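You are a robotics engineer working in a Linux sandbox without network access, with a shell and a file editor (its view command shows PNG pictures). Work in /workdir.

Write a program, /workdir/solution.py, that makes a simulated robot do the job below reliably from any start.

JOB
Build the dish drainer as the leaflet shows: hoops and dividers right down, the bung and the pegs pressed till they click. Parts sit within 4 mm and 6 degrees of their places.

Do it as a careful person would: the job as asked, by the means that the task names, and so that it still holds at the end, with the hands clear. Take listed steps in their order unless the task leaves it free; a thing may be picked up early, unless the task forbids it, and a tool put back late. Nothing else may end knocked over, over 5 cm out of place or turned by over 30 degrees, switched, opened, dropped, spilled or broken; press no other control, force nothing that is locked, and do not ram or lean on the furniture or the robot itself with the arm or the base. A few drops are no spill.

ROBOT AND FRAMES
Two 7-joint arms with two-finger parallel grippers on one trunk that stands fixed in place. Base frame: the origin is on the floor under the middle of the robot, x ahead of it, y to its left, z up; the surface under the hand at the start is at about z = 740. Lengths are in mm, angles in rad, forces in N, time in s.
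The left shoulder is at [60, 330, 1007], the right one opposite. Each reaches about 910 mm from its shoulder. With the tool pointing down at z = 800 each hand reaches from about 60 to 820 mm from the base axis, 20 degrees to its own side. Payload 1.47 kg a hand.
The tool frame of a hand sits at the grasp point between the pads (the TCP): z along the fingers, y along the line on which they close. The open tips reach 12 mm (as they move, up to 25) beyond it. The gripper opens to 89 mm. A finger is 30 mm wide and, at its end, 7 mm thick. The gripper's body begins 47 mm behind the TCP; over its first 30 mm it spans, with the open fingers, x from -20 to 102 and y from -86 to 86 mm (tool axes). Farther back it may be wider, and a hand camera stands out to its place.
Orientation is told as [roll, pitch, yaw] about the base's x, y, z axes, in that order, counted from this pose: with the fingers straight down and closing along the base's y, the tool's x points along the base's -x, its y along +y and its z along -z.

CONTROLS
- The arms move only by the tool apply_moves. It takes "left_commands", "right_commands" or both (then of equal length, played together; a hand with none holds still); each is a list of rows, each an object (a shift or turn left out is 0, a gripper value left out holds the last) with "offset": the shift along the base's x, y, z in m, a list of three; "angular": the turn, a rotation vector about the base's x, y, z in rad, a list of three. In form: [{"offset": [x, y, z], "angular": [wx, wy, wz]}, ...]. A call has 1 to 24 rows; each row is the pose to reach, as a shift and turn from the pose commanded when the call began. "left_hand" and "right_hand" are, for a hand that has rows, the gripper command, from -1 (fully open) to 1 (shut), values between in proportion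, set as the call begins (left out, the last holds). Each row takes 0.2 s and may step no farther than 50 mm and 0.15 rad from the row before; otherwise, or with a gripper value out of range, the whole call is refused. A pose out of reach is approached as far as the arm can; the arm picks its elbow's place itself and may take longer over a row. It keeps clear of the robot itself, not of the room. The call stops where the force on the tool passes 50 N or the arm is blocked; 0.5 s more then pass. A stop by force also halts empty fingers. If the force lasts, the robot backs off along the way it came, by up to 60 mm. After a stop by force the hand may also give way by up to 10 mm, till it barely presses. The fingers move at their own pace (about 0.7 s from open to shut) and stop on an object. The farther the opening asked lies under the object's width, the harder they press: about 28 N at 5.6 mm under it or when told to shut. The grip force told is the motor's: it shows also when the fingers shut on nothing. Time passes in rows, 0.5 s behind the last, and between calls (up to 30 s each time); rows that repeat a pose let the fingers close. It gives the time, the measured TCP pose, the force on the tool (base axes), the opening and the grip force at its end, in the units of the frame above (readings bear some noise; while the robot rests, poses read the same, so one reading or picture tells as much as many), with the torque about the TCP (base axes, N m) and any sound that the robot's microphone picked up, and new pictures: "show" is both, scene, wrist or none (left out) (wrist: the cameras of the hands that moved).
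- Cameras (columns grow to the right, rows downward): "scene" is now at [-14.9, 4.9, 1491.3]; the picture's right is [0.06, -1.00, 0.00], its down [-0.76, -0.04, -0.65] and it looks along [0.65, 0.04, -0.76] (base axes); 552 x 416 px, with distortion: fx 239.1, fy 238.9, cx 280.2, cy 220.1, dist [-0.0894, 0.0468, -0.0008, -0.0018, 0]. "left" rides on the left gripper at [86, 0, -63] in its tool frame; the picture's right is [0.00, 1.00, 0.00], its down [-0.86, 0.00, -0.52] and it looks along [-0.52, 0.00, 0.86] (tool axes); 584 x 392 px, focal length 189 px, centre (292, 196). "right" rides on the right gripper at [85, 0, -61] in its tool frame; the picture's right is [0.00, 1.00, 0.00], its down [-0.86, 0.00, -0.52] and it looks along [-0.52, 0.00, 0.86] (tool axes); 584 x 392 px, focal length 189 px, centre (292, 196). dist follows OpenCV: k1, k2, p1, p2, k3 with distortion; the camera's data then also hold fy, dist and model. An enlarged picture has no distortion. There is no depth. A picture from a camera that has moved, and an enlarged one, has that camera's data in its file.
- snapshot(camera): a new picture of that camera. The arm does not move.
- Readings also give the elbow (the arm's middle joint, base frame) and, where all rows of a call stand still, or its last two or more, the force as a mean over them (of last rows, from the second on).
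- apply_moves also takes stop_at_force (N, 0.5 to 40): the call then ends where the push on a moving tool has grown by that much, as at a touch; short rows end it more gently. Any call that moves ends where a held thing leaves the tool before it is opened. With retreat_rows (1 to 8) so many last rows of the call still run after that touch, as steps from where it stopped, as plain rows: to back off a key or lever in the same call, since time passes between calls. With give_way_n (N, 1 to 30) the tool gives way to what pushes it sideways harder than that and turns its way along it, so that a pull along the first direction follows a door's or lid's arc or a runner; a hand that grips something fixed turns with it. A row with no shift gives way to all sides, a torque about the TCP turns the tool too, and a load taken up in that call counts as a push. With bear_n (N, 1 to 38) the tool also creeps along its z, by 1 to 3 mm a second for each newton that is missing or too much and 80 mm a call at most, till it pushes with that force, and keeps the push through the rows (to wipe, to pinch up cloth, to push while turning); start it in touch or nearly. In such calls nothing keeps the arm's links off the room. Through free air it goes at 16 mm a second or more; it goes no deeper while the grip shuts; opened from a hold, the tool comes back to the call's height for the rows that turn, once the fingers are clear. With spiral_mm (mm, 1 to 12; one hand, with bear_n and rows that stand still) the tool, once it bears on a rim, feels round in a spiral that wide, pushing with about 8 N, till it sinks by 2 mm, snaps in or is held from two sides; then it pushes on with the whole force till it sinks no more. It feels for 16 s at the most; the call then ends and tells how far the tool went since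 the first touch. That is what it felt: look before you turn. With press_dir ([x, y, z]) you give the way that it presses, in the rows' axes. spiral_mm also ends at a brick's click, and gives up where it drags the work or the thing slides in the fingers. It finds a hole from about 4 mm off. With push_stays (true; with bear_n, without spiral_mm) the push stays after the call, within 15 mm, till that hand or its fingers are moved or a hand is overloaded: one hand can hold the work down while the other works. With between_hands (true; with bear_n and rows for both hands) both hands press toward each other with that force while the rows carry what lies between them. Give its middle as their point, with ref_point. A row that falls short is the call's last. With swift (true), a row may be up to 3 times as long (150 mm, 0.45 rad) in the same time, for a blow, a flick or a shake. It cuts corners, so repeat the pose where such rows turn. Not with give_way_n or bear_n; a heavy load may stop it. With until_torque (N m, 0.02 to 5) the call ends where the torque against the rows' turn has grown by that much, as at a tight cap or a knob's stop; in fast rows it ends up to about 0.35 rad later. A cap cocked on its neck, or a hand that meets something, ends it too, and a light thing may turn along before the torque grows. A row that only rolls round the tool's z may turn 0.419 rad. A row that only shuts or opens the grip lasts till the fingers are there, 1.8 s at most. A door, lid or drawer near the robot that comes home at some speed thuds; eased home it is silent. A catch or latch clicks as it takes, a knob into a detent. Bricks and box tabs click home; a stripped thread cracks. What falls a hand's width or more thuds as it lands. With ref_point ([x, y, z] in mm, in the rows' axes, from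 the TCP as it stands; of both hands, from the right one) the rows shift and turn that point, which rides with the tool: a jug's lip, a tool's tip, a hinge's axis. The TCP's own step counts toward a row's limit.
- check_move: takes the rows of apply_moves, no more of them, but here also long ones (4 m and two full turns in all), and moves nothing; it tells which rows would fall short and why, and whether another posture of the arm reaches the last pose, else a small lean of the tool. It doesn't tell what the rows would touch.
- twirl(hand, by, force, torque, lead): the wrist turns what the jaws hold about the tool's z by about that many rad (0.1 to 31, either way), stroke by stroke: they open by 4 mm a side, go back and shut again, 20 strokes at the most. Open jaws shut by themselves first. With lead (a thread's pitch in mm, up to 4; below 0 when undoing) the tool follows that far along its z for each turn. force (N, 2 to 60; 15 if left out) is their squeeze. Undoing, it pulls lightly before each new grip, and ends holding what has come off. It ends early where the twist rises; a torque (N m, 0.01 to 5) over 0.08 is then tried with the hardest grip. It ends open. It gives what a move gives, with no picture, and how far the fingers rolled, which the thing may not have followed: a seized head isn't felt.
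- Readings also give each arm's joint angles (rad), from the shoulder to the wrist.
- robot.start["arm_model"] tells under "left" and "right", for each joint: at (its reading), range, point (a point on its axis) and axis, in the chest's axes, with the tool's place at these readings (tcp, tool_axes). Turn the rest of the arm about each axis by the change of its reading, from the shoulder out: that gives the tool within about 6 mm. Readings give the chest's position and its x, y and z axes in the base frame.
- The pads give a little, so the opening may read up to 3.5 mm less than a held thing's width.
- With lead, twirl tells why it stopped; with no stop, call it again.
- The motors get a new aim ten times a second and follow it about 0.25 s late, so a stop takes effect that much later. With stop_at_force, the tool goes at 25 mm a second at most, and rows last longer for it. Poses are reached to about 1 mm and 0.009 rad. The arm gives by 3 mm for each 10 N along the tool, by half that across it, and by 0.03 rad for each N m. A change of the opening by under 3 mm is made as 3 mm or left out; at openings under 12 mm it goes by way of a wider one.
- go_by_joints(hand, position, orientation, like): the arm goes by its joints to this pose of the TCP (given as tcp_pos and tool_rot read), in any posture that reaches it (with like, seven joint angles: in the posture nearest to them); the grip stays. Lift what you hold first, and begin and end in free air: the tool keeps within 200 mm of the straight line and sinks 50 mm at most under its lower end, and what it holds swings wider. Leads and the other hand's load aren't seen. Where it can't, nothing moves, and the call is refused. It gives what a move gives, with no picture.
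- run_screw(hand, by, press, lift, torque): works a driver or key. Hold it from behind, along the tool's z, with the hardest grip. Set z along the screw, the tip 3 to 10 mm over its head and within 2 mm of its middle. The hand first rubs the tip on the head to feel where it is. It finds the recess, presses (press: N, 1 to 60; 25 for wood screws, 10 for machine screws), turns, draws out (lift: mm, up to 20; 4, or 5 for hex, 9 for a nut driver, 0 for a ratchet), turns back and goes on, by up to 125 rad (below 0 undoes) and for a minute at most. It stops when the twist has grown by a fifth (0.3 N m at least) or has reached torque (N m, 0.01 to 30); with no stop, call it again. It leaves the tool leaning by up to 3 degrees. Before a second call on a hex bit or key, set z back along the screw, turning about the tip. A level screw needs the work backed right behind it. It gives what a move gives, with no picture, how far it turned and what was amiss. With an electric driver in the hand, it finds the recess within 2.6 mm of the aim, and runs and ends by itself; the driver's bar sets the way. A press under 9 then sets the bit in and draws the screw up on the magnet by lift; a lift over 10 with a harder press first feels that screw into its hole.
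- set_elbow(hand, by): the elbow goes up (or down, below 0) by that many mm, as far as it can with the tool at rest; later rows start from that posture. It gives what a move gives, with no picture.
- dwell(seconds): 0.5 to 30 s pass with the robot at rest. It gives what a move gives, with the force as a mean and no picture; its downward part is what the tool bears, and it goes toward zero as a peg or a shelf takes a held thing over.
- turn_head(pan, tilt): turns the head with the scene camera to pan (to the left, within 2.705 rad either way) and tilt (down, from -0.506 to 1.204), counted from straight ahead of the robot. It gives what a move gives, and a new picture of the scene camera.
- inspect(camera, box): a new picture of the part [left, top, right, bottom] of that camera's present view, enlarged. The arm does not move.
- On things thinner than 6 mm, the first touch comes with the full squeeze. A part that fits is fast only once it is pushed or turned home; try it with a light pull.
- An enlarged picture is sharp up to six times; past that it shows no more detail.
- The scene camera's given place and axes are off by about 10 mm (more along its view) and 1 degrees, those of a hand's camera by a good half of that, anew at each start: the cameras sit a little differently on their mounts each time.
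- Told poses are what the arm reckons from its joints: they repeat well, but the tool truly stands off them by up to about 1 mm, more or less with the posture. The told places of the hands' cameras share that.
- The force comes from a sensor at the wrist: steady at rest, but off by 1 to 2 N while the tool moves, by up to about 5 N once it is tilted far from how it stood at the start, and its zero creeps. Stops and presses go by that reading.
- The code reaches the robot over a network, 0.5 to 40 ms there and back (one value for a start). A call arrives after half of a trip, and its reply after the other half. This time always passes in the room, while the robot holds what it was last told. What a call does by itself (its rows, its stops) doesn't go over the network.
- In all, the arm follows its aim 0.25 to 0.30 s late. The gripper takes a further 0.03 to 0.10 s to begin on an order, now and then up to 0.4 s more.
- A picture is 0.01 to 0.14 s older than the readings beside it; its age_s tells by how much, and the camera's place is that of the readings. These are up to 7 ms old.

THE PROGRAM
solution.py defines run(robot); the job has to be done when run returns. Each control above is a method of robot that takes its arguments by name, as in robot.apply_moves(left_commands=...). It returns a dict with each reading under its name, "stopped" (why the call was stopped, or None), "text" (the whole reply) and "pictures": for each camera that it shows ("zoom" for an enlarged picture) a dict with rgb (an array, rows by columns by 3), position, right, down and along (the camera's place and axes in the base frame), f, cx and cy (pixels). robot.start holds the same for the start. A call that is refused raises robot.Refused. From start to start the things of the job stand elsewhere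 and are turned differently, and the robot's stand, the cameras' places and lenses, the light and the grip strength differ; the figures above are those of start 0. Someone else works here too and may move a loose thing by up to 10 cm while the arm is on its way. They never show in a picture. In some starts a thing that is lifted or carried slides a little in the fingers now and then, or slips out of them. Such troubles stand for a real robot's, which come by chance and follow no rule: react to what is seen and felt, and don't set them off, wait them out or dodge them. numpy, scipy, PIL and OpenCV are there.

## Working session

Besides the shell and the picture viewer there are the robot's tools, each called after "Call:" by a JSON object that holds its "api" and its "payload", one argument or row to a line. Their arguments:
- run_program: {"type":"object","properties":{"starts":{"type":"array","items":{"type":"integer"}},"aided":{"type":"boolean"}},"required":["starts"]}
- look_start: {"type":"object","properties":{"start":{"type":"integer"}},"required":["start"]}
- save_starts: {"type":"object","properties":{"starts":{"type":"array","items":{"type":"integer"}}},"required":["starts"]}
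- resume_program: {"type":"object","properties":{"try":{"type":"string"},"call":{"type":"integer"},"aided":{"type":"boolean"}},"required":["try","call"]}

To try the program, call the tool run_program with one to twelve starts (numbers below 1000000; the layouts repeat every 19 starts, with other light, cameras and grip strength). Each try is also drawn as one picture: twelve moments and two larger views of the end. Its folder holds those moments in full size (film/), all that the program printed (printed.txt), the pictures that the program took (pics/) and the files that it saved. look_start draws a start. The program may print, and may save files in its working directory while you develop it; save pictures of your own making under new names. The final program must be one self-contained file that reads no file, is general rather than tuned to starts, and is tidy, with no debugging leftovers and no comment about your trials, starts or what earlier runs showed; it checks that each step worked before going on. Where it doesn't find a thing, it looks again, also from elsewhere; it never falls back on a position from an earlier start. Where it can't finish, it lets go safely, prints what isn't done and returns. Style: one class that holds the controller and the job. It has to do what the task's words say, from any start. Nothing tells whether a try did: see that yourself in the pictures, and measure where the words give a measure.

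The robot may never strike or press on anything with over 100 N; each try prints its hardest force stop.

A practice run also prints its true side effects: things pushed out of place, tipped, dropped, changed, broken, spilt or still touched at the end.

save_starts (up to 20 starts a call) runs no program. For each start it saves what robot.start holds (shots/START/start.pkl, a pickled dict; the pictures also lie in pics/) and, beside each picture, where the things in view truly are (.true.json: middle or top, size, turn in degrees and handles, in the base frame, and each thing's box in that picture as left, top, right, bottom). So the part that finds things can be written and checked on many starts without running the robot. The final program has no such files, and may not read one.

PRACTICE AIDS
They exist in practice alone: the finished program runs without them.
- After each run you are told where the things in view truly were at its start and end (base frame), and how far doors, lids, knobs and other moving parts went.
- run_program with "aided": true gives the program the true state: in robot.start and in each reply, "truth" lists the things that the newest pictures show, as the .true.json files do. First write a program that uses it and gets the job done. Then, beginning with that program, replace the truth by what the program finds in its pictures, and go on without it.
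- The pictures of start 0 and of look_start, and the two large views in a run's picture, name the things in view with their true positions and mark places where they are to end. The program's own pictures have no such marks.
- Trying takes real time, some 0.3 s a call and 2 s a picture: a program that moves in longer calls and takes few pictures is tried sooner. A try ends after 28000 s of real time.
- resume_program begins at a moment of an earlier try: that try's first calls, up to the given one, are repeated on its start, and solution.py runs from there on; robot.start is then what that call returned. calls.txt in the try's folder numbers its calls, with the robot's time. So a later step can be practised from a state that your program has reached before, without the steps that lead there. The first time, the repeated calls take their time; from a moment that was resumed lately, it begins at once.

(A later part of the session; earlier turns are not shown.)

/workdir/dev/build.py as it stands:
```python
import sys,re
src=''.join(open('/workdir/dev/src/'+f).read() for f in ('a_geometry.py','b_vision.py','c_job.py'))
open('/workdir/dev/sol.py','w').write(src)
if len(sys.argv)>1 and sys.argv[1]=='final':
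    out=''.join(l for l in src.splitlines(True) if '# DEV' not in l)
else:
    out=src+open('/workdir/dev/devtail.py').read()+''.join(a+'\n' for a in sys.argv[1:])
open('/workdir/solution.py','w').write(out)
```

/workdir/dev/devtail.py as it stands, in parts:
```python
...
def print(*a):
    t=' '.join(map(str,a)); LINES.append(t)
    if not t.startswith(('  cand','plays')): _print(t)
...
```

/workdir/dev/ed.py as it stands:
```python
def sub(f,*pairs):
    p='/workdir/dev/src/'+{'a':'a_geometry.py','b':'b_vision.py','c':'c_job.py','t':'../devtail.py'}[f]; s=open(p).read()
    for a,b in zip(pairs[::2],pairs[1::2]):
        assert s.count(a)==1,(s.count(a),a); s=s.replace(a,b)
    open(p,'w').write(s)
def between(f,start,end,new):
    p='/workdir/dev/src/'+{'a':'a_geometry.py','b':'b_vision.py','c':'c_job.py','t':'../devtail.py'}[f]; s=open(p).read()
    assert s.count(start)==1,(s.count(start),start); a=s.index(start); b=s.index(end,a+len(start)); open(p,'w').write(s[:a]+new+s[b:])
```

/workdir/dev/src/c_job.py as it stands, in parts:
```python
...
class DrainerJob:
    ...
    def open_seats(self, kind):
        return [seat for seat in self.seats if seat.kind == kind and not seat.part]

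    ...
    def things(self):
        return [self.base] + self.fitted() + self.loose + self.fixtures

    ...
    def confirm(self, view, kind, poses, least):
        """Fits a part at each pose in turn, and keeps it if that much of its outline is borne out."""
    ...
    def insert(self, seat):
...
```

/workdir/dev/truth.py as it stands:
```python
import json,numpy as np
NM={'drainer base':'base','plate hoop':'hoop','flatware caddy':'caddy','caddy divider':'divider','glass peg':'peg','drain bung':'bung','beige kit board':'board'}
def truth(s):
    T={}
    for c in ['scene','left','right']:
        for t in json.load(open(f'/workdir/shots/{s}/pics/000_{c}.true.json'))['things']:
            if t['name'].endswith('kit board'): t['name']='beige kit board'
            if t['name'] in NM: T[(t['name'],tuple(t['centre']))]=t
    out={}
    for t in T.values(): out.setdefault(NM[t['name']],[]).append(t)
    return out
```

```bash
cd /workdir/dev; sed -n 440,850p src/c_job.py
```

```text
        """Corrects the base's pose by a little; false, and no change, unless enough edges bear it out."""
        riders = [self.base] + self.fitted()
        poses = [each.pose for each in riders]
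        sightings = fit([view], self.base_marks(), [self.base_freedom(3.0)], self.things(), reach)
        if sum(map(agreeing, sightings)) >= 0.55 * max(sum(seen.shown for seen in sightings), least):
            return True
        for rider, pose in zip(riders, poses):
            rider.pose = pose
        return False

    def follow_base(self, view):
        """Finds the base again, even if it has been moved."""
        if self.base_in_place(view):
            return
        centres = [self.base.pose[:3, 3] + (x, y, 0) for x, y in product((-60, 60), repeat=2)]
        self.search_base(view, centres, 66, np.radians(np.arange(-45, 46, 3)))
        if not self.base_in_place(view, 8.0):
            raise RuntimeError("the base is not to be seen")

    def sight_base(self, view, span, turns):
        """Fits the empty base to a view whose camera may sit well off its told place. None if it doesn't show."""
        reckoned = self.base.pose
        ray = reckoned[:3, 3] - view.pose[:3, 3]
        self.search_base(view, [reckoned[:3, 3] + share * ray for share in (0, -0.045, 0.045)], span, turns)
        loosely = freedom([self.base], self.base.pose, (15, 15, 15, 0.015, 0.015, 0.05))
        seen, = fit([view], [self.base], [loosely], [])
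        self.trace("calib", [seen])  # DEV
        shown = support([seen], self.base) > 0.6
        seen.pose, self.base.pose = self.base.pose, reckoned
        return seen if shown else None

    def find_base(self):
        """Sets the base where the line of sight to it meets the level of its deck."""
        deck = TABLE_LEVEL + BOARD_HEIGHT + BASE_HEIGHT
        self.base = thing("base", shift(WORK_MIDDLE[:2], deck))
        for view in self.wide_views(self.overview()):
            seen = self.sight_base(view, 260, np.radians(np.arange(0, 360, 3)))
            if seen:
                self.base.pose = upright(seen.pose, onto_level(view, project(view, seen.pose[None, :3, 3]), deck)[0])
                return
        raise RuntimeError("the base is not to be seen")

    def calibrate(self):
        """Finds how the cameras truly sit, from views of the base's holes and studs."""
        self.find_base()
        sightings, freedoms = [], []
        for camera in ("left", "right", "scene"):
            own = [self.sight_base(view, 48, np.radians([-4, -2, 0, 2, 4])) for view in self.calibration_views(camera)]
            own = [seen for seen in own if seen]
            if len(own) < (3 if camera in SIDE else 1):
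                raise RuntimeError(f"the {camera} camera doesn't see the base well")
            sigma = (6, 6, 9, 0.012, 0.012, 0.012) if camera in SIDE else (10, 10, 20, 0.02, 0.02, 0.02)
            freedoms.append(freedom([seen.view for seen in own], None, sigma))
            sightings += own
        plays = [freedom([seen.view], None, (0.5, 0.5, 0.5, 0.002, 0.002, 0.002)) for seen in sightings]
        all_free = freedoms + plays + [freedom([self.base], self.base.pose, (30, 30, 3, 0.001, 0.001, 0.05))]
        for slack in (30.0, 3.0, 1.0):
            adjust(sightings, all_free, slack)
        print("plays", [round(float(norm(free.moved[:3])), 1) for free in plays])  # DEV
        if max(norm(free.moved[:3]) for free in plays) > 3.0:
            raise RuntimeError("the views of the base don't agree")
        for free in freedoms:
            camera = free.members[0].camera
            self.mounts[camera] = self.mounts[camera] @ shift(free.moved[:3]) @ turn(free.moved[3:])
        self.calibrated = True

    def calibration_views(self, camera):
        if camera not in SIDE:
            return [self.look(camera, self.base_points(), 25.0)]
        middle = self.base.pose[:3, 3]
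        middle = middle - 40 * unit((middle - shoulder(camera)) * (1, 1, 0))
        views = [self.look_from(camera, middle + 145 * Z, heading, tilt, self.base_points())
                 for heading, tilt in ((-1.7, 0), (0, 0), (1.7, 0), (0, 0.5))]
        self.park(camera)
        return views

    # ------------------------------------------------------------ the loose parts

    def find_parts(self, view, kind):
        """Adds the parts of a kind that stand upright on the board to the loose ones."""
        form = SHAPES[kind]
        maps = {kind: colour_map(view, kind, self.things())}
        level = self.board_level() + form.middle[2]
        solid = cv2.erode(maps[kind], np.ones((2, 2))) > 0.75
        spots = onto_level(view, np.argwhere(solid)[::3, ::-1] + 0.5, level)
        spots = spots[(abs(spots - self.base.pose[:3, 3])[:, :2] < (290, 570)).all(1)]
        size = 0.08 * norm(WORK_MIDDLE - view.pose[:3, 3])
        cells, counts = np.unique(np.floor(spots[:, :2] / size), axis=0, return_counts=True)
        cells = cells[np.argsort(-counts)[:min(24, (counts > 8).sum())]]
        attitudes = [np.eye(4)] if form.round else [turn(Z * angle) for angle in np.radians(np.arange(0, 180, 7.5))]
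        group = [thing(kind, shift(-form.middle))]
        results = [result for cell in cells
                   for result in search(view, maps, group, attitudes, np.r_[(cell + 0.5) * size, level], size / 2 + 25)]
        poses = [pose @ group[0].pose for _, pose in sorted(results, key=lambda result: -result[0])]
        for least in (0.88, 0.65):
            self.confirm(view, kind, poses, least)

    def confirm(self, view, kind, poses, least):
        """Fits a part at each pose in turn, and keeps it if that much of its outline is borne out."""
        def clashes(part):
            known = [each for each in self.things() if each.kind in (kind, "base")]
            return room_among(known, apply(part.pose, part.shape.boxes.mean(1))) < 6

        tried = []
        for part in (thing(kind, pose) for pose in poses):
            if not self.missing(kind) or len(tried) > 14:
                return
            if clashes(part) or any(alike(part.pose, other, 14) for other in tried):
                continue
            tried.append(part.pose)
            for reach in (8.0, 2.0):
                sightings = fit([view], [part], [resting_freedom(part)], self.things() + stand_under(part), reach)
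            print("  cand", kind, least, middle_of(part).round(1), round(support(sightings, part), 2))  # DEV
            if support(sightings, part) > least and not clashes(part):
                self.loose.append(part)

    def note_fixtures(self):
        """The stands under the hoops and dividers, the board, and the leaflet behind it."""
        if self.missing("hoop") > 2:
            raise RuntimeError("the hoops are not to be seen")

        def along(points):
            x, y, _ = points[points[:, 1].argmax()] - points[points[:, 1].argmin()]
            return turn(Z * np.arctan2(-x, y))

        feet = np.array([part.pose[:3, 3] for part in self.loose if part.kind == "hoop"])
        in_line = [part.pose[:3, 3] + 170 * along(feet)[:3, 0] for part in self.loose if part.kind == "peg"]
        board = shift(feet.mean(0)) @ along(np.vstack([feet, *in_line])) @ shift(-70, -291, -BOARD_HEIGHT)
        self.ground = [thing(kind, board) for kind in ("board", "table", "walls")]
        self.fixtures = [stand for part in self.loose for stand in stand_under(part)]
        self.fixtures.append(thing("leaflet", board @ shift(185 * X) @ turn(Y * 0.37)))

    def still_there(self, view, part):
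        twin = thing(part.kind, part.pose, part.stray)
        seen, = fit([view], [twin], [resting_freedom(twin)], without(self.things(), part), 5.0)
        out_of_sight = seen.shown < 0.15 * seen.total
        return out_of_sight or support([seen], twin) > 0.55 and norm(middle_of(twin) - middle_of(part)) < 8

    def traces_of(self, view, kind):
        """Places over the table where the view shows a kind's colour and no known thing accounts for it."""
        colours, least = colour_map(view, kind, self.things()), 2
        if SHAPES[kind].colour == "dark":
            # Shadows are paler than a dark part, or else narrow.
            colours, least = colours * (view.image.mean(-1) < 0.35), 8
        spots = patches(view, colours, self.board_level() + 20, least)
        x, y, _ = apply(inverse(self.ground[0].pose), spots).T
        return list(spots[(x > -400) & (x < np.where(abs(y) < 240, 175, 260)) & (abs(y) < 570)])

    def lookout(self, spot):
        """A place over a spot from which to look at it, away from the walls behind the board and to its left."""
        board = self.ground[0].pose
        x, y, _ = apply(inverse(board), spot)
        return apply(board, np.array([min(x, 110), min(y, 470), BOARD_HEIGHT + 165]))

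    def make_out(self, hand, kind, spot):
        """Looks at a spot from four sides, and returns the part that lies there in whatever way, or None."""
        around = spot + corners(box(65, 65, (-20, 40)))
        views = [self.look_from(hand, self.lookout(spot), heading, 0.0, around) for heading in (0.0, -1.9, 1.9)]
        self.park(hand)
        views.append(self.look("scene", around))
        form = SHAPES[kind]
        poses = likely_poses(views, [colour_map(view, kind, self.things()) for view in views], form, spot)
        poses += [pose @ shift(form.middle) @ turn(X * np.pi) @ shift(-form.middle) for pose in poses]
        poses.insert(0, upright(poses[0], apply(poses[0], form.middle) - form.middle))
        part = thing(kind, poses[0], stray=True)
        freedoms = [freedom([part], None, (10, 10, 10, 0.3, 0.3, 0.3)),
                    freedom(views[-1:], None, (2, 2, 2, 1e-4, 1e-4, 1e-4))]
        sightings = best_fit(views, [part], freedoms, self.things(), [pose @ inverse(poses[0]) for pose in poses])
        self.trace("stray", sightings, expected=spot)  # DEV
        borne_out = sum(support(sightings, part, view) > 0.5 for view in views)
        return part if support(sightings, part) > 0.55 and borne_out > 1 else None

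    def locate(self, overview, kind):
        """Searches for a missing part: round where it was last, where its colour shows, and all over the table."""
        self.trace("locate")  # DEV
        last = self.last_seen.get(kind, WORK_MIDDLE)
        sweep = [apply(self.ground[0].pose, np.array([x, y, 30.0])) for x in (-170, 70) for y in range(-440, 441, 220)]
        spots = sorted(self.traces_of(overview, kind), key=lambda spot: norm(spot - last))[:3]
        spots.insert(sum(norm((spot - last)[:2]) < 200 for spot in spots), last)
        visited, tried = [], []
        for spot in spots + sorted(sweep, key=lambda spot: norm(spot - last)):
            spot = np.r_[spot[:2], self.board_level() + 20]
            if any(norm(spot - other) < 60 for other in visited):
                continue
            visited.append(spot)
            hand = min(SIDE, key=lambda hand: norm(spot - shoulder(hand)))
            self.fingers(hand, 89)
            view = self.look_from(hand, self.lookout(spot), 0.0, 0.0, spot + corners(box(130, 130, 1)))
            traces = [each for each in self.traces_of(view, kind) if all(norm(each - other) > 40 for other in tried)]
            tried += traces[:1]
            part = self.make_out(hand, kind, traces[0]) if traces else None
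            if part:
                self.loose.append(part)
                return True
        return False

    def take_stock(self, overview):
        """Finds the kit as it is laid out."""
        self.loose, in_stands = [], ("peg", "divider", "hoop")
        for view in self.wide_views(overview):
            for kind in in_stands:
                self.find_parts(view, kind)
            if not any(map(self.missing, in_stands)):
                break
        self.note_fixtures()
        for kind in ("caddy", "bung"):
            self.find_parts(overview, kind)

    def survey(self):
        """Finds the base and the loose parts."""
        view = self.overview()
        self.follow_base(view)
        if self.fixtures:
            for part in [part for part in self.loose if not self.still_there(view, part)]:
                self.forget(part)
        else:
            self.take_stock(view)
        for kind in HANDLING:
            while self.missing(kind) and not self.held:
                if not self.locate(view, kind):
                    break

    # ------------------------------------------------------------ planning

    def shunned(self, poses):
        """An extra cost for tool poses like those of grasps that have failed."""
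        return np.array([sum(50 * alike(pose, failed, 10) for failed in self.failed_grasps) for pose in poses])

    def setting_costs(self, hand, part, target, tilt):
        """The tool's poses for setting a part at the target each way round, and their costs."""
        way = HANDLING[part.kind]
        poses = [target @ each @ grasp_pose(part.kind, tilt) for each in like_turns(part.kind)]
        points = bulk_of(without(self.things(), part))
        return poses, end_costs(hand, poses, way.hover, way.width + 11, points, target[2, 3]) + 40 * abs(tilt)

    def plan_direct(self, part, target):
        """The easiest hand and grasp to take an upright part and set it at the target; None if there is none."""
        way, best = HANDLING[part.kind], None
        points = bulk_of(without(self.things(), part))
        gap = way.width + (11 if part.stray else 20) * (1.7 if part.kind == "caddy" else 1)
        for tilt, hand in product(TILTS, SIDE):
            cost = 0.004 * norm(part.pose[:3, 3] - shoulder(hand))
            if part.pose[2, 2] < 0.85 or best and cost + 40 * abs(tilt) > best.cost:
                continue
            grasps = [each @ grasp_pose(part.kind, tilt) for each in like_turns(part.kind)]
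            picks = [part.pose @ grasp for grasp in grasps]
            taking = end_costs(hand, picks, way.lift, gap, points, foot_level(part) + 1.5)
            taking += self.shunned(picks) + [0 if slant(pose) < STEEPEST + 0.15 else np.inf for pose in picks]
            if np.isinf(taking).all():
                continue
            sets, setting = self.setting_costs(hand, part, target, tilt)
            wrist = [joint_angles(hand, poses)[0][:, 6] for poses in (picks, sets)]
            costs = cost + taking[:, None] + setting + abs(wrist[0][:, None] - wrist[1])
            if costs.min() < (best.cost if best else np.inf):
                best = Item(cost=costs.min(), hand=hand, part=part, pinch=way.pinch, gap=gap, overlap=5.0, up=Z,
                            lift=way.lift, grasp=grasps[costs.min(1).argmin()], then=None)
                best.tilt = tilt  # DEV
        return best

    def takings(self, part):
        """All ways in which a hand can pick up a part that lies anyhow, the best first."""
        near = [each for each in self.things() if norm(middle_of(each) - middle_of(part)) < 420]
        around, found = without(near, part) + self.ground, []
        for hold, spare in product(PINCHES[part.kind], (13, 7)):
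            gap = min(hold.width + spare, 89)
            fingers = np.r_[skin(gripper_boxes(gap)[:4], 5.0), skin(gripper_boxes(hold.width)[:2], 5.0)]
            body = skin(gripper_boxes(gap)[4:], 10.0)
            for attitude in approaches(part, hold):
                for overlap in (12.0, 7.0, 4.5, 2.0):
                    pose = shift(1.5 * Z) @ part.pose @ grasp_at(hold, attitude, overlap)
                    if room_among(around, apply(pose, fingers)) > 0.5:
                        break
                else:
                    continue
                for grasp in (grasp_at(hold, attitude, overlap) @ turn(Z * angle) for angle in (0, np.pi)):
                    pose = part.pose @ grasp
                    room = min([room_among(around, apply(shift(Z * rise) @ pose, points))
                                for rise, points in ((0, body), (15, fingers), (25, body), (35, fingers), (50, body))]
                               + [clearance(grasp, gripper_boxes(gap)[6:], part.shape.skin)])
                    cost = 40 * slant(pose) + 60 / overlap + 60 / max(room, 0.1) + self.shunned([pose])[0]
                    cost += abs(hold.aside) / 2 + 3 * (13 - spare)
                    found += [Item(cost=cost + reach_costs(hand, [pose], 45)[0], hand=hand, part=part, pinch=hold,
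                                   gap=gap, overlap=overlap, up=part.pose[2, :3], lift=45, grasp=grasp)
                              for hand in SIDE if room > 1.5]
        return sorted((each for each in found if np.isfinite(each.cost)), key=lambda each: each.cost)

    def meeting_pose(self, taking, grasp, setting):
        """The part's pose in the air at which the one hand can hand it to the other; None if there is none."""
        middle = shift(self.free_spot(taking.part) + 150 * Z)
        poses = middle @ ATTITUDES @ shift(-taking.part.shape.middle)
        sides = [(taking.hand, taking.grasp, shift(Z * taking.lift) @ taking.part.pose @ taking.grasp),
                 (OTHER[taking.hand], grasp, shift(Z * 100) @ setting)]
        merits = np.zeros(len(poses))
        for hand, local, _ in sides:
            pointing = (poses @ local)[:, :3, 2]
            inward = -SIDE[hand] * pointing[:, 1]
            fit_for_it = (inward > 0.42) & (pointing[:, 2] < -0.1)
            poses, merits = poses[fit_for_it], (merits + np.minimum(inward, 0.65) - pointing[:, 2] / 2)[fit_for_it]
        for hand, local, _ in sides:
            ease = np.minimum(*(joint_angles(hand, poses @ local @ shift(-Z * back))[1] for back in (0, 140)))
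            poses, merits = poses[ease > 0.1], (merits + np.minimum(ease, 0.5))[ease > 0.1]
        points = bulk_of(without(self.things(), taking.part))
        for pose in poses[np.argsort(-merits)[:10]]:
            if all(clearance(pose @ local, gripper_boxes(60), points) > 20
                   and joint_angles(hand, glide(hand, pose @ local, end))[1].min() > -0.05
                   for hand, local, end in sides):
                return pose
        return None

    def handover_grasps(self, hand, part, target):
        """The grasps by its top with which a hand can set a part, each with the tool's pose for that and its cost."""
        turns = like_turns(part.kind)[::3 if part.shape.round else 1]
        settings = [(tilt, *self.setting_costs(hand, part, target, tilt)) for tilt in TILTS]
        return [(each @ grasp_pose(part.kind, tilt), sets[costs.argmin()], costs.min())
                for (tilt, sets, costs), each in product(settings, turns) if np.isfinite(costs.min())]

    def plan_handover(self, part, target, takings):
        """One hand picks the part up, and the other takes it over by its top; None if that can't be done."""
        width = HANDLING[part.kind].width
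        taker = np.r_[gripper_boxes(width + 18), gripper_boxes(width + 18) - 25 * Z, gripper_boxes(width)[:2]]
        grasps = {hand: self.handover_grasps(OTHER[hand], part, target) for hand in SIDE}
        for first in range(0, 240, 30):
            options = []
            for taking in takings[first:first + 30]:
                tips = np.r_[gripper_boxes(taking.gap)[:2], gripper_boxes(taking.pinch.width)[:2]]
                giver = apply(taking.grasp, np.r_[skin(tips, 5.0), skin(gripper_boxes(taking.gap)[2:], 12.0)])
                for grasp, setting, cost in grasps[taking.hand]:
                    room = clearance(grasp, taker, giver)
                    if room > 3:
                        options.append((taking.cost + cost + 200 / room, taking, grasp, setting))
            for cost, taking, grasp, setting in sorted(options, key=lambda option: option[0])[:150]:
                meeting = self.meeting_pose(taking, grasp, setting)
                if meeting is not None:
                    return Item(**dict(vars(taking), cost=cost, then=lambda: self.hand_over(meeting, grasp)))
        return None

    def resting_pose(self, hand, part, grasp, gap):
        """The most useful pose in which a part held so can be laid on the bare table, and its cost."""
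        solid = np.concatenate(part.shape.solids)
        points, spot = bulk_of(without(self.things(), part)), self.free_spot(part)
        ups = [min((apply(each, rest) for each in like_turns(part.kind)), key=lambda up: up @ grasp[:3, 2])
               for rest in RESTS[part.kind]]
        for rank, up in enumerate(ups + [-grasp[:3, 2]]):
            attitude = turn(swing(up, Z)) @ shift(-part.shape.middle)
            place = shift(spot - Z * apply(attitude, solid)[:, 2].min())
            poses = [place @ turn(Z * angle) @ attitude for angle in np.arange(24) * np.pi / 12]
            if slant(poses[0] @ grasp) < STEEPEST + 0.1:
                floor = spot[2] - 4 if rank < len(ups) else -np.inf
                costs = end_costs(hand, [pose @ grasp for pose in poses], 90, gap, points, floor)
                costs += [norm(turn_between(part.pose, pose)) for pose in poses]
                if np.isfinite(costs.min()):
                    return poses[costs.argmin()], costs.min() + 200 * rank
        return None, np.inf

    def plan_move(self, takings):
        """A hand picks the part up and lays it where, and as, it is easier to get at."""
        plans = [Item(**dict(vars(taking), then=self.lay_down)) for taking in takings[:150]]
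        for plan in plans:
            plan.cost += self.resting_pose(plan.hand, plan.part, plan.grasp, plan.gap)[1]
        return min((plan for plan in plans if np.isfinite(plan.cost)), key=lambda plan: plan.cost, default=None)

    def ranked_seats(self, kind):
        """The open seats, those farthest from the loose parts first."""
        places = [part.pose[1, 3] for part in self.loose if part.kind == kind]
        store = shoulder("left" if np.mean(places) > self.base.pose[1, 3] else "right")
        return sorted(self.open_seats(kind), key=lambda seat: -norm(self.seat_pose(seat)[:3, 3] - store))

    def choose(self, parts):
        """The next seat and the plan that most easily fills it with one of the parts; None for what there isn't."""
        seats_left = [(seat, self.seat_pose(seat)) for seat in self.ranked_seats(parts[0].kind)]
        for seat, target in seats_left:
            plans = [plan for plan in (self.plan_direct(part, target) for part in parts) if plan]
            if plans:
                return seat, min(plans, key=lambda plan: plan.cost + 0.04 * norm((plan.part.pose - target)[:3, 3]))
        for part in parts:
            tries = sum(norm(failed[:3, 3] - middle_of(part)) < 80 for failed in self.failed_grasps)
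            takings = [] if part.stray and tries > 1 else self.takings(part)
            for seat, target in seats_left:
                plan = self.plan_handover(part, target, takings)
                if plan:
                    return seat, plan
            plan = self.plan_move(takings)
            if plan:
                return None, plan
        return None, None

    def setting_pose(self, seat):
        """The easiest way round for the held part in its seat."""
        hand, part, way = self.held.hand, self.held.part, HANDLING[self.held.part.kind]
        targets = [self.seat_pose(seat) @ each for each in like_turns(part.kind)]
        poses = [target @ inverse(self.held.in_hand) for target in targets]
        points, floor = bulk_of(self.things()), targets[0][2, 3]
        costs = end_costs(hand, poses, way.hover, way.width + 11, points, floor, strict=False)
        costs += abs(joint_angles(hand, poses)[0][:, 6] - joint_angles(hand, self.tool(hand))[0][0, 6])
        if np.isinf(costs).all():
            self.held.seat = None
            raise RuntimeError(f"the {part.kind} can't be set as it is held")
        return targets[costs.argmin()]

    # ------------------------------------------------------------ taking a part and letting it go

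    def two_views(self, hand, near, wide, margin=15.0):
        """Views by the hand's camera and the scene camera, and the play between the two."""
        views = [self.look(hand, near, margin), self.look("scene", wide, margin)]
        play = 0.7 + 0.01 * max(0.0, norm(near.mean(0) - self.base.pose[:3, 3]) - 150)
        return views, freedom(views[1:], None, (play, play, play, 1e-4, 1e-4, 1e-4))

    def grip(self, hand, part, hold):
        """Closes the fingers on a part. Returns how it is held, or None if they missed it."""
        self.fingers(hand, 0)
        self.trace("grip", hand=hand)  # DEV
```

```bash
cd /workdir/dev; sed -n 850,1250p src/c_job.py
```

```text
        self.trace("grip", hand=hand)  # DEV
        if abs(self.gap(hand) + 1 - hold.width) > 2.4:
            return None
        in_hand = squared_up(hold, inverse(self.tool(hand)) @ part.pose)
        return Item(hand=hand, part=part, pinch=hold, in_hand=in_hand, seat=None, tries=0)

    def pick(self, plan):
        hand, part = plan.hand, plan.part

        def over(height):
            return part.pose @ shift(plan.up * height) @ plan.grasp

        self.fingers(hand, plan.gap)
        self.approach(hand, over(plan.lift))
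        views, play = self.two_views(hand, bulk_of([part]), bulk_of([part]))
        expected = middle_of(part)  # DEV
        sightings = fit(views, [part], [resting_freedom(part), play], self.things(), 4.0 if part.stray else 8.0)
        self.trace("look", sightings, expected=expected)  # DEV
        if support(sightings, part, None if part.stray else views[0]) < 0.5:
            self.failed_grasps += [over(0)] * part.stray
            self.forget(part)
            raise RuntimeError(f"the {part.kind} is not where it was")
        self.move(hand, over(plan.lift - 12))
        if plan.overlap >= 5:
            reached = self.feel(hand, over(0), 5.0) < 3
        else:
            # A flat part is taken just over the surface; the fingertips stand out farther as they close.
            reached = self.feel(hand, over(-5), 4.0) < 4.5 + plan.overlap
            self.move(hand, shift(Z * (finger_reach(plan.pinch.width) - finger_reach(plan.gap))) @ self.tool(hand))
        self.held = self.grip(hand, part, plan.pinch) if reached else None
        self.forget(part)
        rise = part.pose[:3, :3] @ plan.up * plan.lift
        if not self.held or self.feel(hand, shift(rise) @ self.tool(hand), 15.0) > 15:
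            self.failed_grasps.append(over(0))
            self.let_go(hand, plan.gap, rise)
            raise RuntimeError(f"the fingers can't take the {part.kind} this way")

    def let_go(self, hand, gap, rise):
        self.held = None
        self.fingers(hand, gap)
        self.move(hand, within_reach(hand, shift(rise) @ self.tool(hand)))

    def lay_down(self):
        """Lays the held part on the bare table."""
        hand, part, gap = self.held.hand, self.held.part, min(self.held.pinch.width + 13, 89)
        grasp = inverse(self.held.in_hand)
        self.park(OTHER[hand])
        pose = self.resting_pose(hand, part, grasp, gap)[0]
        if pose is None:
            raise RuntimeError(f"there is no place to lay the {part.kind} down")
        self.travel(hand, shift(90 * Z) @ pose @ grasp)
        self.feel(hand, shift(-8 * Z) @ pose @ grasp, 4.0)
        self.trace("laid", hand=hand)  # DEV
        self.let_go(hand, gap, 45 * Z)
        self.forget(part)

    def touch(self, hands, spot, depth, points):
        """Feels down to a spot with shut fingertips, clear of the points. Returns the hand that did, or None."""
        poses = [tool_pose(spot + 4 * Z, heading, tilt) @ shift(-Z * finger_reach(0))
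                 for tilt in TILTS[:6] for heading in np.arange(24) * np.pi / 12]
        costs = np.array([end_costs(hand, poses, 20, 0, points, spot[2] - 10)
                          + [80 * slant(pose) + 4 * norm(turn_between(self.tool(hand), pose)) for pose in poses]
                          for hand in hands])
        if np.isinf(costs).all():
            return None
        hand, pose = hands[costs.min(1).argmin()], poses[costs.min(0).argmin()]
        self.fingers(hand, 0)
        self.approach(hand, shift(Z * 20) @ pose)
        self.feel(hand, shift(-Z * depth) @ pose, 5.0)
        return hand

    def shove(self, part):
        """Pushes a part that can't be taken where it lies to where there is more room."""
        own, points, middle = bulk_of([part]), bulk_of(without(self.things(), part)), middle_of(part)
        points = points[(points[:, 2] > foot_level(part) + 3) & (norm(points - middle) < 300)]
        inward = unit((self.free_spot(part) - middle) * (1, 1, 0))

        def merit(way):
            return 8 * way @ inward + sum(clearance(shift(way * length) @ part.pose, part.shape.boxes, points)
                                          for length in (10, 25, 50))

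        for way in sorted((apply(turn(Z * k * np.pi / 12), inward) for k in range(24)), key=merit, reverse=True):
            in_line = own[abs((own - middle) @ np.cross(Z, way)) < 15]
            behind = np.r_[(middle + way * (((in_line - middle) @ way).min() - 18))[:2], foot_level(part)]
            in_the_way = np.concatenate([points - way * length for length in range(0, 71, 14)] + [own])
            hand = self.touch(list(SIDE), behind, 9, in_the_way)
            if hand:
                self.move(hand, shift(Z) @ self.tool(hand))
                self.feel(hand, shift(70 * way) @ self.tool(hand), 7.0)
                self.trace("shoved", hand=hand, miss=shift(way))  # DEV
                self.move(hand, shift(25 * Z - 4 * way) @ self.tool(hand))
                break
        self.forget(part)
        self.failed_grasps = []

    def measure_held(self, views, freedoms, marks, roll):
        """Finds how the held part, which may have slid in the fingers, now lies in them."""
        hand, part = self.held.hand, self.held.part
        pads = self.tool(hand) @ shift(apply(self.held.in_hand, self.held.pinch.point))
        freedoms = [freedom([part], pads, (1.5, 0.4, 4, roll, 0.03, min(roll, 0.012)))] + freedoms
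        slides = [shift(x, 0, z) @ turn(Y * angle / 64) for x, z, angle in product((0, -8, 8), repeat=3)]
        best_fit(views, [part], freedoms[:1], self.things(), [pads @ slide @ inverse(pads) for slide in slides])
        sightings = fit(views, [part] + marks, freedoms, self.things(), 2.5)
        self.trace("aim", sightings, freedoms=freedoms[1:], miss=inverse(pads) @ part.pose @ inverse(self.held.in_hand) @ inverse(self.tool(hand)) @ pads)  # DEV
        if support(sightings, part) < 0.55:
            raise RuntimeError(f"the {part.kind} is not where it was gripped")
        self.held.in_hand = inverse(self.tool(hand)) @ part.pose

    def hand_over(self, meeting, grasp):
        """Brings the held part to the meeting pose, where the other hand takes it with that grasp."""
        giver, part, way = self.held, self.held.part, HANDLING[self.held.part.kind]
        hand = OTHER[giver.hand]
        self.travel(giver.hand, meeting @ inverse(giver.in_hand))
        self.fingers(hand, way.width + 18)
        self.swing_over(hand, part.pose @ grasp @ shift(-140 * Z))
        self.move(hand, part.pose @ grasp @ shift(-140 * Z))
        try:
            self.move(hand, part.pose @ grasp @ shift(-50 * Z))
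            views, play = self.two_views(hand, bulk_of([part]), bulk_of([part]), 25.0)
            self.measure_held(views, [play], [], 0.08)
            self.move(hand, part.pose @ grasp @ shift(-35 * Z))
            taker = self.feel(hand, part.pose @ grasp, 5.0) < 3 and self.grip(hand, part, way.pinch)
            if not taker:
                raise RuntimeError(f"the {hand} hand can't take the {part.kind} over")
            self.held, hand = taker, giver.hand
        finally:
            holding = giver.pinch if hand == giver.hand else way.pinch
            self.fingers(hand, min(holding.width + 13, 89))
            self.move(hand, self.tool(hand) @ shift(-140 * Z))
            self.park(hand)

    # ------------------------------------------------------------ setting a part

    def aim(self, seat):
        """Measures the seat and the held part in the same pictures."""
        hand, part, way = self.held.hand, self.held.part, HANDLING[self.held.part.kind]
        spot = apply(self.seat_pose(seat), corners(box(45, 45, (0, 15))) + Z * (way.entry - 15))
        carriers = self.fitted("caddy") if part.kind == "divider" else []
        own = bulk_of([part] + carriers)
        views, play = self.two_views(hand, np.r_[own, spot], np.r_[own, self.base_points()], 22.0)
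        freedoms, others = [self.base_freedom(2.0), play], self.things() + [part]
        fit(views, self.base_marks(), freedoms, others, 6.0)
        for caddy in carriers:
            pocket = next(self.seat_pose(each) for each in self.seats if each.part is caddy)
            caddy.pose = nearest_seating(pocket, caddy)
            freedoms.append(freedom([caddy], caddy.pose, (1.5, 1.5, 0.02, 1e-4, 1e-4, 0.02)))
            nudges = [caddy.pose @ shift(y * Y) @ inverse(caddy.pose) for y in (0, -1.2, 1.2)]
            best_fit(views, carriers, freedoms[-1:], others, nudges, 1.5)
        roll = {"hoop": 0.04, "caddy": 1e-4}.get(part.kind, 0.012)
        self.measure_held(views, freedoms, self.base_marks() + carriers, roll)

    def tool_over(self, seat, height):
        """The tool's pose that holds the part in line with its seat, that high above it."""
        return nearest_seating(self.seat_pose(seat), self.held.part) @ shift(Z * height) @ inverse(self.held.in_hand)

    def height_over(self, seat, part):
        return apply(inverse(self.seat_pose(seat)), part.pose[:3, 3])[2]

    def line_up(self, seat, offset=(0, 0)):
        """Brings the part's foot just over the mouth of its seat, or that far beside it."""
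        hand, part, entry = self.held.hand, self.held.part, HANDLING[self.held.part.kind].entry
        aside = self.seat_pose(seat)[:3, :2] @ offset
        self.move(hand, shift(aside) @ self.tool_over(seat, entry + 2))
        for _ in range(2):
            miss = (self.seat_pose(seat)[:3, 3] + aside - part.pose[:3, 3]) * (1, 1, 0)
            self.trace("line", miss=shift(miss))  # DEV
            if norm(miss) < 0.7:
                break
            self.command(hand, [{"offset": (miss / 1000).tolist()}])

    def find_pocket(self, seat):
        """Tries round the aim till the held caddy enters its pocket, with touches too light to tip it in the grip."""
        hand, part = self.held.hand, self.held.part
        for offset in 1.7 * np.array([(0, 0), (0, -1), (0, 1), (-1, 0), (1, 0), (-1, -1), (1, 1), (-1, 1), (1, -1),
                                      (0, -2), (0, 2)]):
            self.line_up(seat, offset)
            self.feel(hand, shift(Z * (5 - self.height_over(seat, part))) @ self.tool(hand), 4.0, pace=1.0)
            self.trace("grope", hand=hand, height=self.height_over(seat, part))  # DEV
            if self.height_over(seat, part) < 8.5:
                return True
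        return False

    def gauge(self, seat):
        """Touches the deck beside the drain. That tells what the hand's camera can't: how far off the bung is held."""
        hand, part = self.held.hand, self.held.part
        self.line_up(seat, (0, 22))
        self.feel(hand, shift(-9 * Z) @ self.tool(hand), 4.0, pace=1.0)
        ray = (part.pose - self.tool(hand) @ self.mounts[hand])[:3, 3]
        error = np.clip(apply(inverse(self.base.pose), part.pose[:3, 3])[2], -3, 3)
        self.trace("gauge", hand=hand, height=error)  # DEV
        part.pose = shift(error * ray / max(-ray[2], 60)) @ part.pose
        self.held.in_hand = inverse(self.tool(hand)) @ part.pose

    def bear(self, hand, force, **options):
        """Presses straight down with a force, giving way to the sides unless told otherwise."""
        self.command(hand, [STILL] * 8, bear_n=force, press_dir=[0.0, 0.0, -1.0], **(options or {"give_way_n": 2.0}))
        self.trace("press", hand=hand)  # DEV

    def press(self, hand, limit, depth):
        """Pushes straight down ever harder, till a click, a force limit or a depth is reached, and eases off.

        The arm bends under the load. Each step makes up for that, or the part would be pushed askew and jam.
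        """
        start, rest, aim = self.tool(hand), self.force(hand), np.zeros(6)
        for step in range(16, -1, -1):
            load = self.force(hand) - rest
            at = np.r_[(self.tool(hand) - start)[:3, 3], turn_between(start, self.tool(hand))]
            done = self.clicked or load[2] > limit or at[2] < -depth or not step
            if done:
                change = at - aim
            elif load[2] < 6:
                change = np.r_[-2.5 * Z, 0 * Z]
            else:
                bend = aim - at + np.r_[load[:2] / 5, np.zeros(4)]
                change = at * (0.5, 0.5, 1, 0, 0, 0) + bend * (1 + min(5 / load[2], 0.6)) - aim
            aim += change
            shares = np.linspace(0, 1, int(norm(change) / 10) + 2)[1:]
            stopped = self.command(hand, [{"offset": (change[:3] * share / 1000).tolist(),
                                           "angular": (change[3:] * share).tolist()} for share in shares])
            self.trace("press", hand=hand, miss=shift(aim[:3]) @ turn(turn_between(start, self.tool(hand))))  # DEV
            if done or stopped:
                return

    def sink(self, seat):
        """Presses the held part lightly for as long as it sinks."""
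        hand, part = self.held.hand, self.held.part
        for _ in range(4):
            before = self.height_over(seat, part)
            self.bear(hand, 11.0)
            height = self.height_over(seat, part)
            if before - height < 0.7 or height < HANDLING[part.kind].engaged and self.force(hand)[2] > 7:
                break
        self.bear(hand, 2.0)

    def lower(self, seat, again):
        """Lowers the held part into its seat as far as it goes under a light press; with more care if tried again."""
        hand, part, way = self.held.hand, self.held.part, HANDLING[self.held.part.kind]
        if again and part.kind == "bung":
            self.gauge(seat)
        if part.kind != "caddy":
            self.line_up(seat)
        elif not self.find_pocket(seat):
            return
        self.feel(hand, shift(-Z * (self.height_over(seat, part) + 2.5)) @ self.tool(hand), 5.0)
        self.trace("down", hand=hand, height=self.height_over(seat, part))  # DEV
        if again and part.kind != "bung" and self.height_over(seat, part) > way.entry - 4:
            self.bear(hand, 12.0, spiral_mm=3.0)
        if not way.clicks or self.height_over(seat, part) > way.engaged:
            self.sink(seat)

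    def insert(self, seat):
        hand, part, way = self.held.hand, self.held.part, HANDLING[self.held.part.kind]
        self.clicked = False
        for attempt in range(3):
            self.aim(seat)
            self.lower(seat, again=attempt > 0)
            height = self.height_over(seat, part)
            self.trace("down", hand=hand, height=height)  # DEV
            if height < way.engaged:
                if way.clicks and not self.clicked:
                    self.press(hand, 36.0, height + 3)
                return
            self.feel(hand, shift(Z * (way.hover - height)) @ self.tool(hand), 15.0)
        raise RuntimeError(f"the {part.kind} doesn't go into its place")

    def stands_in(self, seat, part):
        """Whether a part stands in line in a seat, though maybe not right down."""
        error = inverse(nearest_seating(self.seat_pose(seat), part)) @ part.pose
        askew, deep = (0.07, 4) if part.kind == "caddy" else (0.15, HANDLING[part.kind].entry - 2)
        aside = norm(apply(error, part.shape.middle)[:2])
        return aside < 4.5 and norm(turn_between(np.eye(4), error)) < askew and error[2, 3] < deep

    def stands_proud(self, hand, seat, part):
        """How far the part, now let go, stands over its seat."""
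        own = bulk_of([part])
        views, play = self.two_views(hand, own, np.r_[own, self.base_points()])
        part.pose = nearest_seating(self.seat_pose(seat), part)
        freedoms = [freedom([part], part.pose, (1.5, 1.5, 4, 0.03, 0.03, 0.03)), self.base_freedom(2.0), play]
        nudges = [part.pose @ way @ inverse(part.pose) for way in mishaps(part.kind)]
        sightings = best_fit(views, [part] + self.base_marks(), freedoms, self.things(), nudges)
        self.trace("check", sightings, miss=inverse(nearest_seating(self.seat_pose(seat), part)) @ part.pose)  # DEV
        if support(sightings, part) < 0.5:
            raise RuntimeError(f"the {part.kind} is not to be seen in its place")
        if not self.stands_in(seat, part):
            self.loose.append(thing(part.kind, part.pose, stray=True))
            raise RuntimeError(f"the {part.kind} doesn't sit in its place")
        return self.height_over(seat, part)

    def thumb(self, hand, part, proud):
        """Presses on the part's top with the shut fingertips."""
        if not self.touch([hand], apply(part.pose, Z * part.shape.height), 10 + proud, bulk_of(self.things())):
            raise RuntimeError(f"the fingertips can't get at the {part.kind}")
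        self.press(hand, 40.0 if HANDLING[part.kind].clicks else 12.0, proud + 3)
        self.move(hand, shift(Z * 25) @ self.tool(hand))
        self.fingers(hand, 40)

    def finish(self, hand, seat, part):
        """Checks the part that was let go, and presses it again if it isn't home."""
        self.forget(part)
        for attempt in range(4):
            proud = self.stands_proud(hand, seat, part)
            if HANDLING[part.kind].clicks:
                home = self.clicked or attempt and proud < 1.2
            else:
                home = proud < 2.5 or part.kind == "caddy"
            if home:
                seat.part = thing(part.kind, nearest_seating(self.seat_pose(seat), part))
                return
            if attempt < 3:
                self.thumb(hand, part, proud)
        raise RuntimeError(f"the {part.kind} doesn't go right down")

    def settle(self, seat, part):
        """Sees a part home that was found standing in a seat."""
        way = HANDLING[part.kind]
        options = [(cost, hand, pose) for hand, tilt in product(SIDE, TILTS)
                   for pose, cost in zip(*self.setting_costs(hand, part, self.seat_pose(seat), tilt))]
        cost, hand, pose = min(options, key=lambda option: option[0])
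        if np.isinf(cost):
            raise RuntimeError(f"no hand can get at the {part.kind}")
        self.fingers(hand, way.width + 11)
        self.approach(hand, shift(Z * (way.lift + self.height_over(seat, part))) @ pose)
        self.clicked = False
        self.finish(hand, seat, part)

    def fetch(self, kind):
        """Brings a loose part into a hand, held so that it can be set. A stray one may be in the way, so it is first."""
        parts = [part for part in self.loose if part.kind == kind]
        if not parts:
            raise RuntimeError(f"no loose {kind} is to be seen")
        parts = [part for part in parts if part.stray][:1] or parts
        seat, plan = self.choose(parts)
        if not plan and parts[0].stray:
            self.shove(parts[0])
        if not plan:
            raise RuntimeError(f"no hand could take a {kind} as it lay")
        self.trace("plan", plan=plan)  # DEV
        self.pick(plan)
        if plan.then:
            plan.then()
        if not self.held:
            raise RuntimeError(f"the {kind} had to be laid down for a better grip")
        self.held.seat = seat

    def mount(self, kind):
        """Brings one part of a kind from where it lies into its place."""
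        if not self.held:
            for seat, part in product(self.open_seats(kind), self.loose):
                if part.kind == kind and self.stands_in(seat, part):
                    return self.settle(seat, part)
            self.fetch(kind)
        hand, part, seat, way = self.held.hand, self.held.part, self.held.seat, HANDLING[kind]
        if not self.base_in_place(self.look("scene", self.base_points()), least=0):
            raise RuntimeError("the base is not where it was")
        self.travel(hand, self.setting_pose(seat) @ shift(Z * way.hover) @ inverse(self.held.in_hand))
        self.insert(seat)
        self.let_go(hand, way.width + 11, way.lift * Z)
        return self.finish(hand, seat, part)

    def work(self):
        """Looks how things stand and does all that is left."""
        if self.held:
            self.held.tries += 1
            if self.held.tries > 2 or not self.held.seat:
                self.lay_down()
        if not self.calibrated:
            self.calibrate()
        self.survey()
        self.trace("survey")  # DEV
        for kind in HANDLING:
            while self.open_seats(kind):
                self.mount(kind)
        self.park(*SIDE)

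    def withdraw(self):
        """Lays down what is held and takes the hands clear."""
        for step in [self.lay_down] * bool(self.held) + [lambda: self.park(*SIDE)]:
            try:
                step()
            except Exception as trouble:
                print(f"While withdrawing: {trouble}.")

    def build(self):
        for _ in range(SETBACKS):
            try:
                self.work()
                print("The drainer is built.")
                return
            except Exception as trouble:
                print(f"Setback: {trouble}.")
                if type(trouble) is not RuntimeError: print(traceback.format_exc()[-700:])  # DEV
        self.withdraw()
        print("Not done:", ", ".join(seat.kind for seat in self.seats if not seat.part) or "taking the hands clear")


def run(robot):
    DrainerJob(robot).build()
```

```bash
cd /workdir/dev; python3 t_stock.py 022_start47 031_start58 -v | grep -v -E "peg|hoop|divider"; python3 - <<'E'
import sys; sys.path.insert(0,'/workdir/dev')
from truth import truth
for s in (47,58):
    T=truth(s%19); print({k:[x['centre'] for x in v] for k,v in T.items() if k in('bung','caddy','base')})
E
```

```text
  cand caddy 0.88 [ 579.8 -214.9  795.1] 0.97
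  cand bung 0.88 [ 622.3 -342.7  768. ] 0.85
  cand bung 0.88 [717.3 264.3 767.5] 0.0
  cand bung 0.88 [719.3 310.1 767.5] 0.0
  cand bung 0.88 [717.1 406.1 767.5] 0.0
  cand bung 0.88 [632.3 310.4 767.6] 0.38
  cand bung 0.88 [715.1 358.1 767.5] 0.0
  cand bung 0.88 [635.6 395.9 767.6] 0.0
  cand bung 0.88 [633.2 350.1 767.5] 0.0
  cand bung 0.88 [631.9 266.6 767.4] 0.72
  cand bung 0.88 [624.1 443.2 766.4] 0.9
  cand caddy 0.88 [ 833.4 -231.3  788.4] 1.0
  cand bung 0.88 [ 694.3 -235.4  767.3] 0.82
  cand bung 0.88 [816.9 441.  766.7] 0.0
  cand bung 0.88 [803.1 389.9 765.5] 0.4
  cand bung 0.88 [818.9 297.6 766.7] 0.0
  cand bung 0.88 [826.9 338.1 766.6] 0.0
  cand bung 0.88 [734.5 292.2 766.7] 0.0
  cand bung 0.88 [734.5 336.1 766.6] 0.0
  cand bung 0.88 [723.  472.7 765.7] 1.0
{'base': [[575.0, 49.0, 769.0]], 'caddy': [[582.0, -215.0, 792.0]], 'bung': [[623.0, -343.0, 767.0]]}
{'base': [[679.0, 78.0, 769.0]], 'caddy': [[829.0, -231.0, 792.0]], 'bung': [[695.0, -236.0, 767.0]]}
```

```bash
cd /workdir/dev; python3 - <<'E'
from ed import sub
sub('c','''        for least in (0.88, 0.65):
            self.confirm(view, kind, poses, least)
''','''        # Among several of a kind, the edges of two can pass for a third, so those that fit best are taken first.
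        for least in (0.88, 0.65) if len(self.open_seats(kind)) > 1 else (0.65,):
            self.confirm(view, kind, poses, least)
''','''            known = [each for each in self.things() if each.kind in (kind, "base")]
''','''            known = [each for each in self.things() if each.kind in (kind, "base")] + self.fixtures
''')
E
python3 build.py; (python3 t_stock.py 016 020 021 > /tmp/s1.txt & python3 t_stock.py 022 023 027 > /tmp/s2.txt & python3 t_stock.py 031 > /tmp/s3.txt; wait); cat /tmp/s1.txt /tmp/s2.txt /tmp/s3.txt
```

```text
016_start38 13 13 1s 0.86 0.92 0.99 1.0 1.0 
016_start39 13 13 3s 0.77 0.96 0.99 1.0 1.0 
016_start40 13 13 2s 0.76 0.95 0.95 1.0 1.0 {'bung': [4], 'hoop': [1, 1, 1, 1, 1], 'caddy': [6], 'divider': [1, 1], 'peg': [1, 2, 2, 2]}
016_start41 13 14 2s 0.97 0.97 1.0 1.0 1.0 
016_start43 13 13 3s 0.75 0.97 0.98 1.0 1.0 
016_start44 13 13 1s 0.75 0.92 0.87 1.0 1.0 
016_start45 13 13 2s 0.92 0.97 0.99 1.0 1.0 
016_start46 13 13 3s 0.83 0.98 0.93 1.0 1.0 {'bung': [1], 'hoop': [1, 2, 1, 1, 1], 'caddy': [6], 'divider': [1, 1], 'peg': [1, 1, 2, 1]}
020_start43 13 13 2s 0.72 0.97 0.98 1.0 1.0 
020_start46 13 13 3s 0.83 0.99 0.93 1.0 1.0 {'bung': [1], 'hoop': [1, 2, 1, 1, 2], 'caddy': [7], 'divider': [1, 1], 'peg': [1, 2, 1, 1]}
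021_start38 13 13 3s 0.86 0.92 0.99 1.0 1.0 
021_start39 13 13 2s 0.77 0.96 0.99 1.0 1.0 
021_start40 13 13 1s 0.79 0.95 0.95 1.0 1.0 {'bung': [3], 'hoop': [1, 1, 1, 1, 1], 'caddy': [6], 'divider': [1, 1], 'peg': [2, 1, 1, 1]}
021_start41 13 14 1s 0.95 0.97 1.0 1.0 1.0 
022_start47 13 13 2s 0.85 0.96 0.97 0.98 1.0 
022_start48 13 13 2s 0.84 0.93 0.99 1.0 1.0 
022_start49 13 13 2s 0.77 0.91 0.99 1.0 1.0 
022_start50 13 13 2s 0.94 0.98 0.91 1.0 1.0 
023_start48 13 13 3s 0.84 0.93 0.99 1.0 1.0 
023_start49 13 13 2s 0.8 0.91 0.99 1.0 1.0 
023_start51 13 13 3s 0.84 0.95 0.97 0.98 1.0 
027_start53 13 13 2s 0.83 0.97 0.95 0.98 1.0 
027_start54 13 13 3s 0.92 0.97 0.99 1.0 1.0 
027_start55 13 13 1s 0.79 0.93 0.91 0.98 1.0 
027_start56 12 20 1s 0 0.96 0.93 1.0 1.0 {'bung': [], 'hoop': [2, 2, 2, 2, 2], 'caddy': [3], 'divider': [1, 1], 'peg': [1, 1, 1, 1]}
027_start70 13 13 1s 0.76 0.95 0.97 1.0 1.0 
027_start71 13 13 1s 0.94 0.98 1.0 0.98 1.0 
031_start57 13 13 2s 0.86 0.94 0.98 1.0 1.0 
031_start58 13 13 2s 0.82 0.95 1.0 1.0 1.0 {'bung': [1], 'hoop': [2, 1, 1, 1, 1], 'caddy': [6], 'divider': [0, 1], 'peg': [0, 1, 1, 1]}
031_start59 13 13 2s 0.84 0.95 0.95 1.0 1.0 {'bung': [1], 'hoop': [2, 2, 2, 2, 2], 'caddy': [7], 'divider': [0, 1], 'peg': [1, 1, 1, 1]}
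031_start60 13 14 2s 0.92 0.97 1.0 1.0 1.0 
031_start61 13 13 2s 0.89 0.97 0.98 1.0 1.0 
031_start62 13 13 2s 0.77 0.96 1.0 1.0 1.0 
031_start63 13 14 2s 0.92 0.92 0.86 0.98 1.0 {'bung': [1], 'hoop': [1, 1, 1, 1, 1], 'caddy': [6], 'divider': [1, 1], 'peg': [1, 1, 1, 1]}
031_start64 13 13 2s 1.0 0.97 0.99 1.0 1.0 
031_start65 13 13 2s 0.94 0.97 0.92 1.0 1.0 {'bung': [2], 'hoop': [1, 1, 1, 1, 1], 'caddy': [8], 'divider': [1, 1], 'peg': [1, 1, 1, 1]}
031_start66 13 13 2s 0.77 0.95 0.99 1.0 1.0 
031_start67 13 13 2s 0.8 0.94 1.0 1.0 1.0 
031_start68 13 13 1s 0.68 0.92 0.99 1.0 1.0 
```

```bash
cd /workdir/dev; cp -r src src_v031; python3 scan.py 031 2>&1 | cut -c1-220 | head -70; cat tr.sh
```

```text
031_start57 Fmax 19.9 clicks [15, 17, 14, 20, 20]
     349 check peg [ 0.2 -0.1  0.8] [-1.5 -3.2  0. ]
031_start58 Fmax 27.3 clicks [27, 24, 12, 24, 13]
     Setback: the hoop slipped.
     202 look cad [(137, 208), (145, 160)]
     Setback: the caddy slipped.
     250 check cad [-0.3 -5.9  6.3] [-7.3  0.3  0.1]
     Setback: the caddy doesn't sit in its place.
031_start59 Fmax 23.4 clicks [22, 16, 16, 18, 23]
     36 look bun [(0, 51), (7, 51)]
     Setback: the bung is not where it was.
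     197 look cad [(192, 229), (119, 234)]
031_start60 Fmax 21.1 clicks [21, 17, 20, 20, 21]
     123 handover hoop
     Setback: the fingers can't take the hoop this way.
     151 handover hoop
     Setback: the fingers can't take the hoop this way.
     Setback: no hand could take a hoop as it lay.
     196 handover hoop
     Setback: the fingers can't take the hoop this way.
     225 handover hoop
     Setback: the fingers can't take the hoop this way.
     Setback: no hand could take a hoop as it lay.
     269 handover hoop
     Setback: the fingers can't take the hoop this way.
     298 handover hoop
     345 look hoo [(33, 146), (46, 147)]
     Setback: the hoop is not where it was.
031_start61 Fmax 29.5 clicks [30, 14, 21, 14, 13]
     170 look cad [(32, 229), (22, 236)]
     Setback: the caddy is not where it was.
     211 check cad [ 0.6  4.9 -0.4] [ 2.3 -0.5 -1.1]
031_start62 Fmax 22.0 clicks [22, 11, 14, 13, 14]
031_start63 Fmax 28.6 clicks [21, 17, 21, 14, 29]
     36 look bun [(0, 52), (8, 43)]
     Setback: the bung is not where it was.
     216 check cad [ 0.2 -5.9 -0.9] [-2.7 -0.2  0.5]
031_start64 Fmax 23.5 clicks [22, 24, 19, 14, 12]
     86 re-aim hoo
     246 check div [(40, 66), (6, 6)]
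     246 check div [2.4 0.2 0.5] [-0.1 -0.3 -0.3]
031_start65 Fmax 24.0 clicks [16, 14, 24, 19, 14]
     213 re-aim cad
031_start66 Fmax 23.2 clicks [16, 23, 17, 14, 21]
031_start67 Fmax 20.5 clicks [17, 18, 20, 20, 11]
031_start68 Fmax 27.6 clicks [28, 22, 15, 12, 17]
#!/bin/bash
# tr.sh RUN from to [width]
awk -v a=$2 -v b=$3 '($1+0>=a && $1+0<=b && $2 ~ /^t/ && $3!="calib") || (/^Setback|STOP/ && last>=a && last<=b) {print} $2 ~ /^t/ {last=$1+0}' /workdir/runs/$1*/trace.txt | sed 's/\[ */[/g; s/  */ /g; s/-0\. /0 /g; s/-0\.\]/0]/g; s/; the commanded pose.*//' | cut -c1-${4:-190}
```

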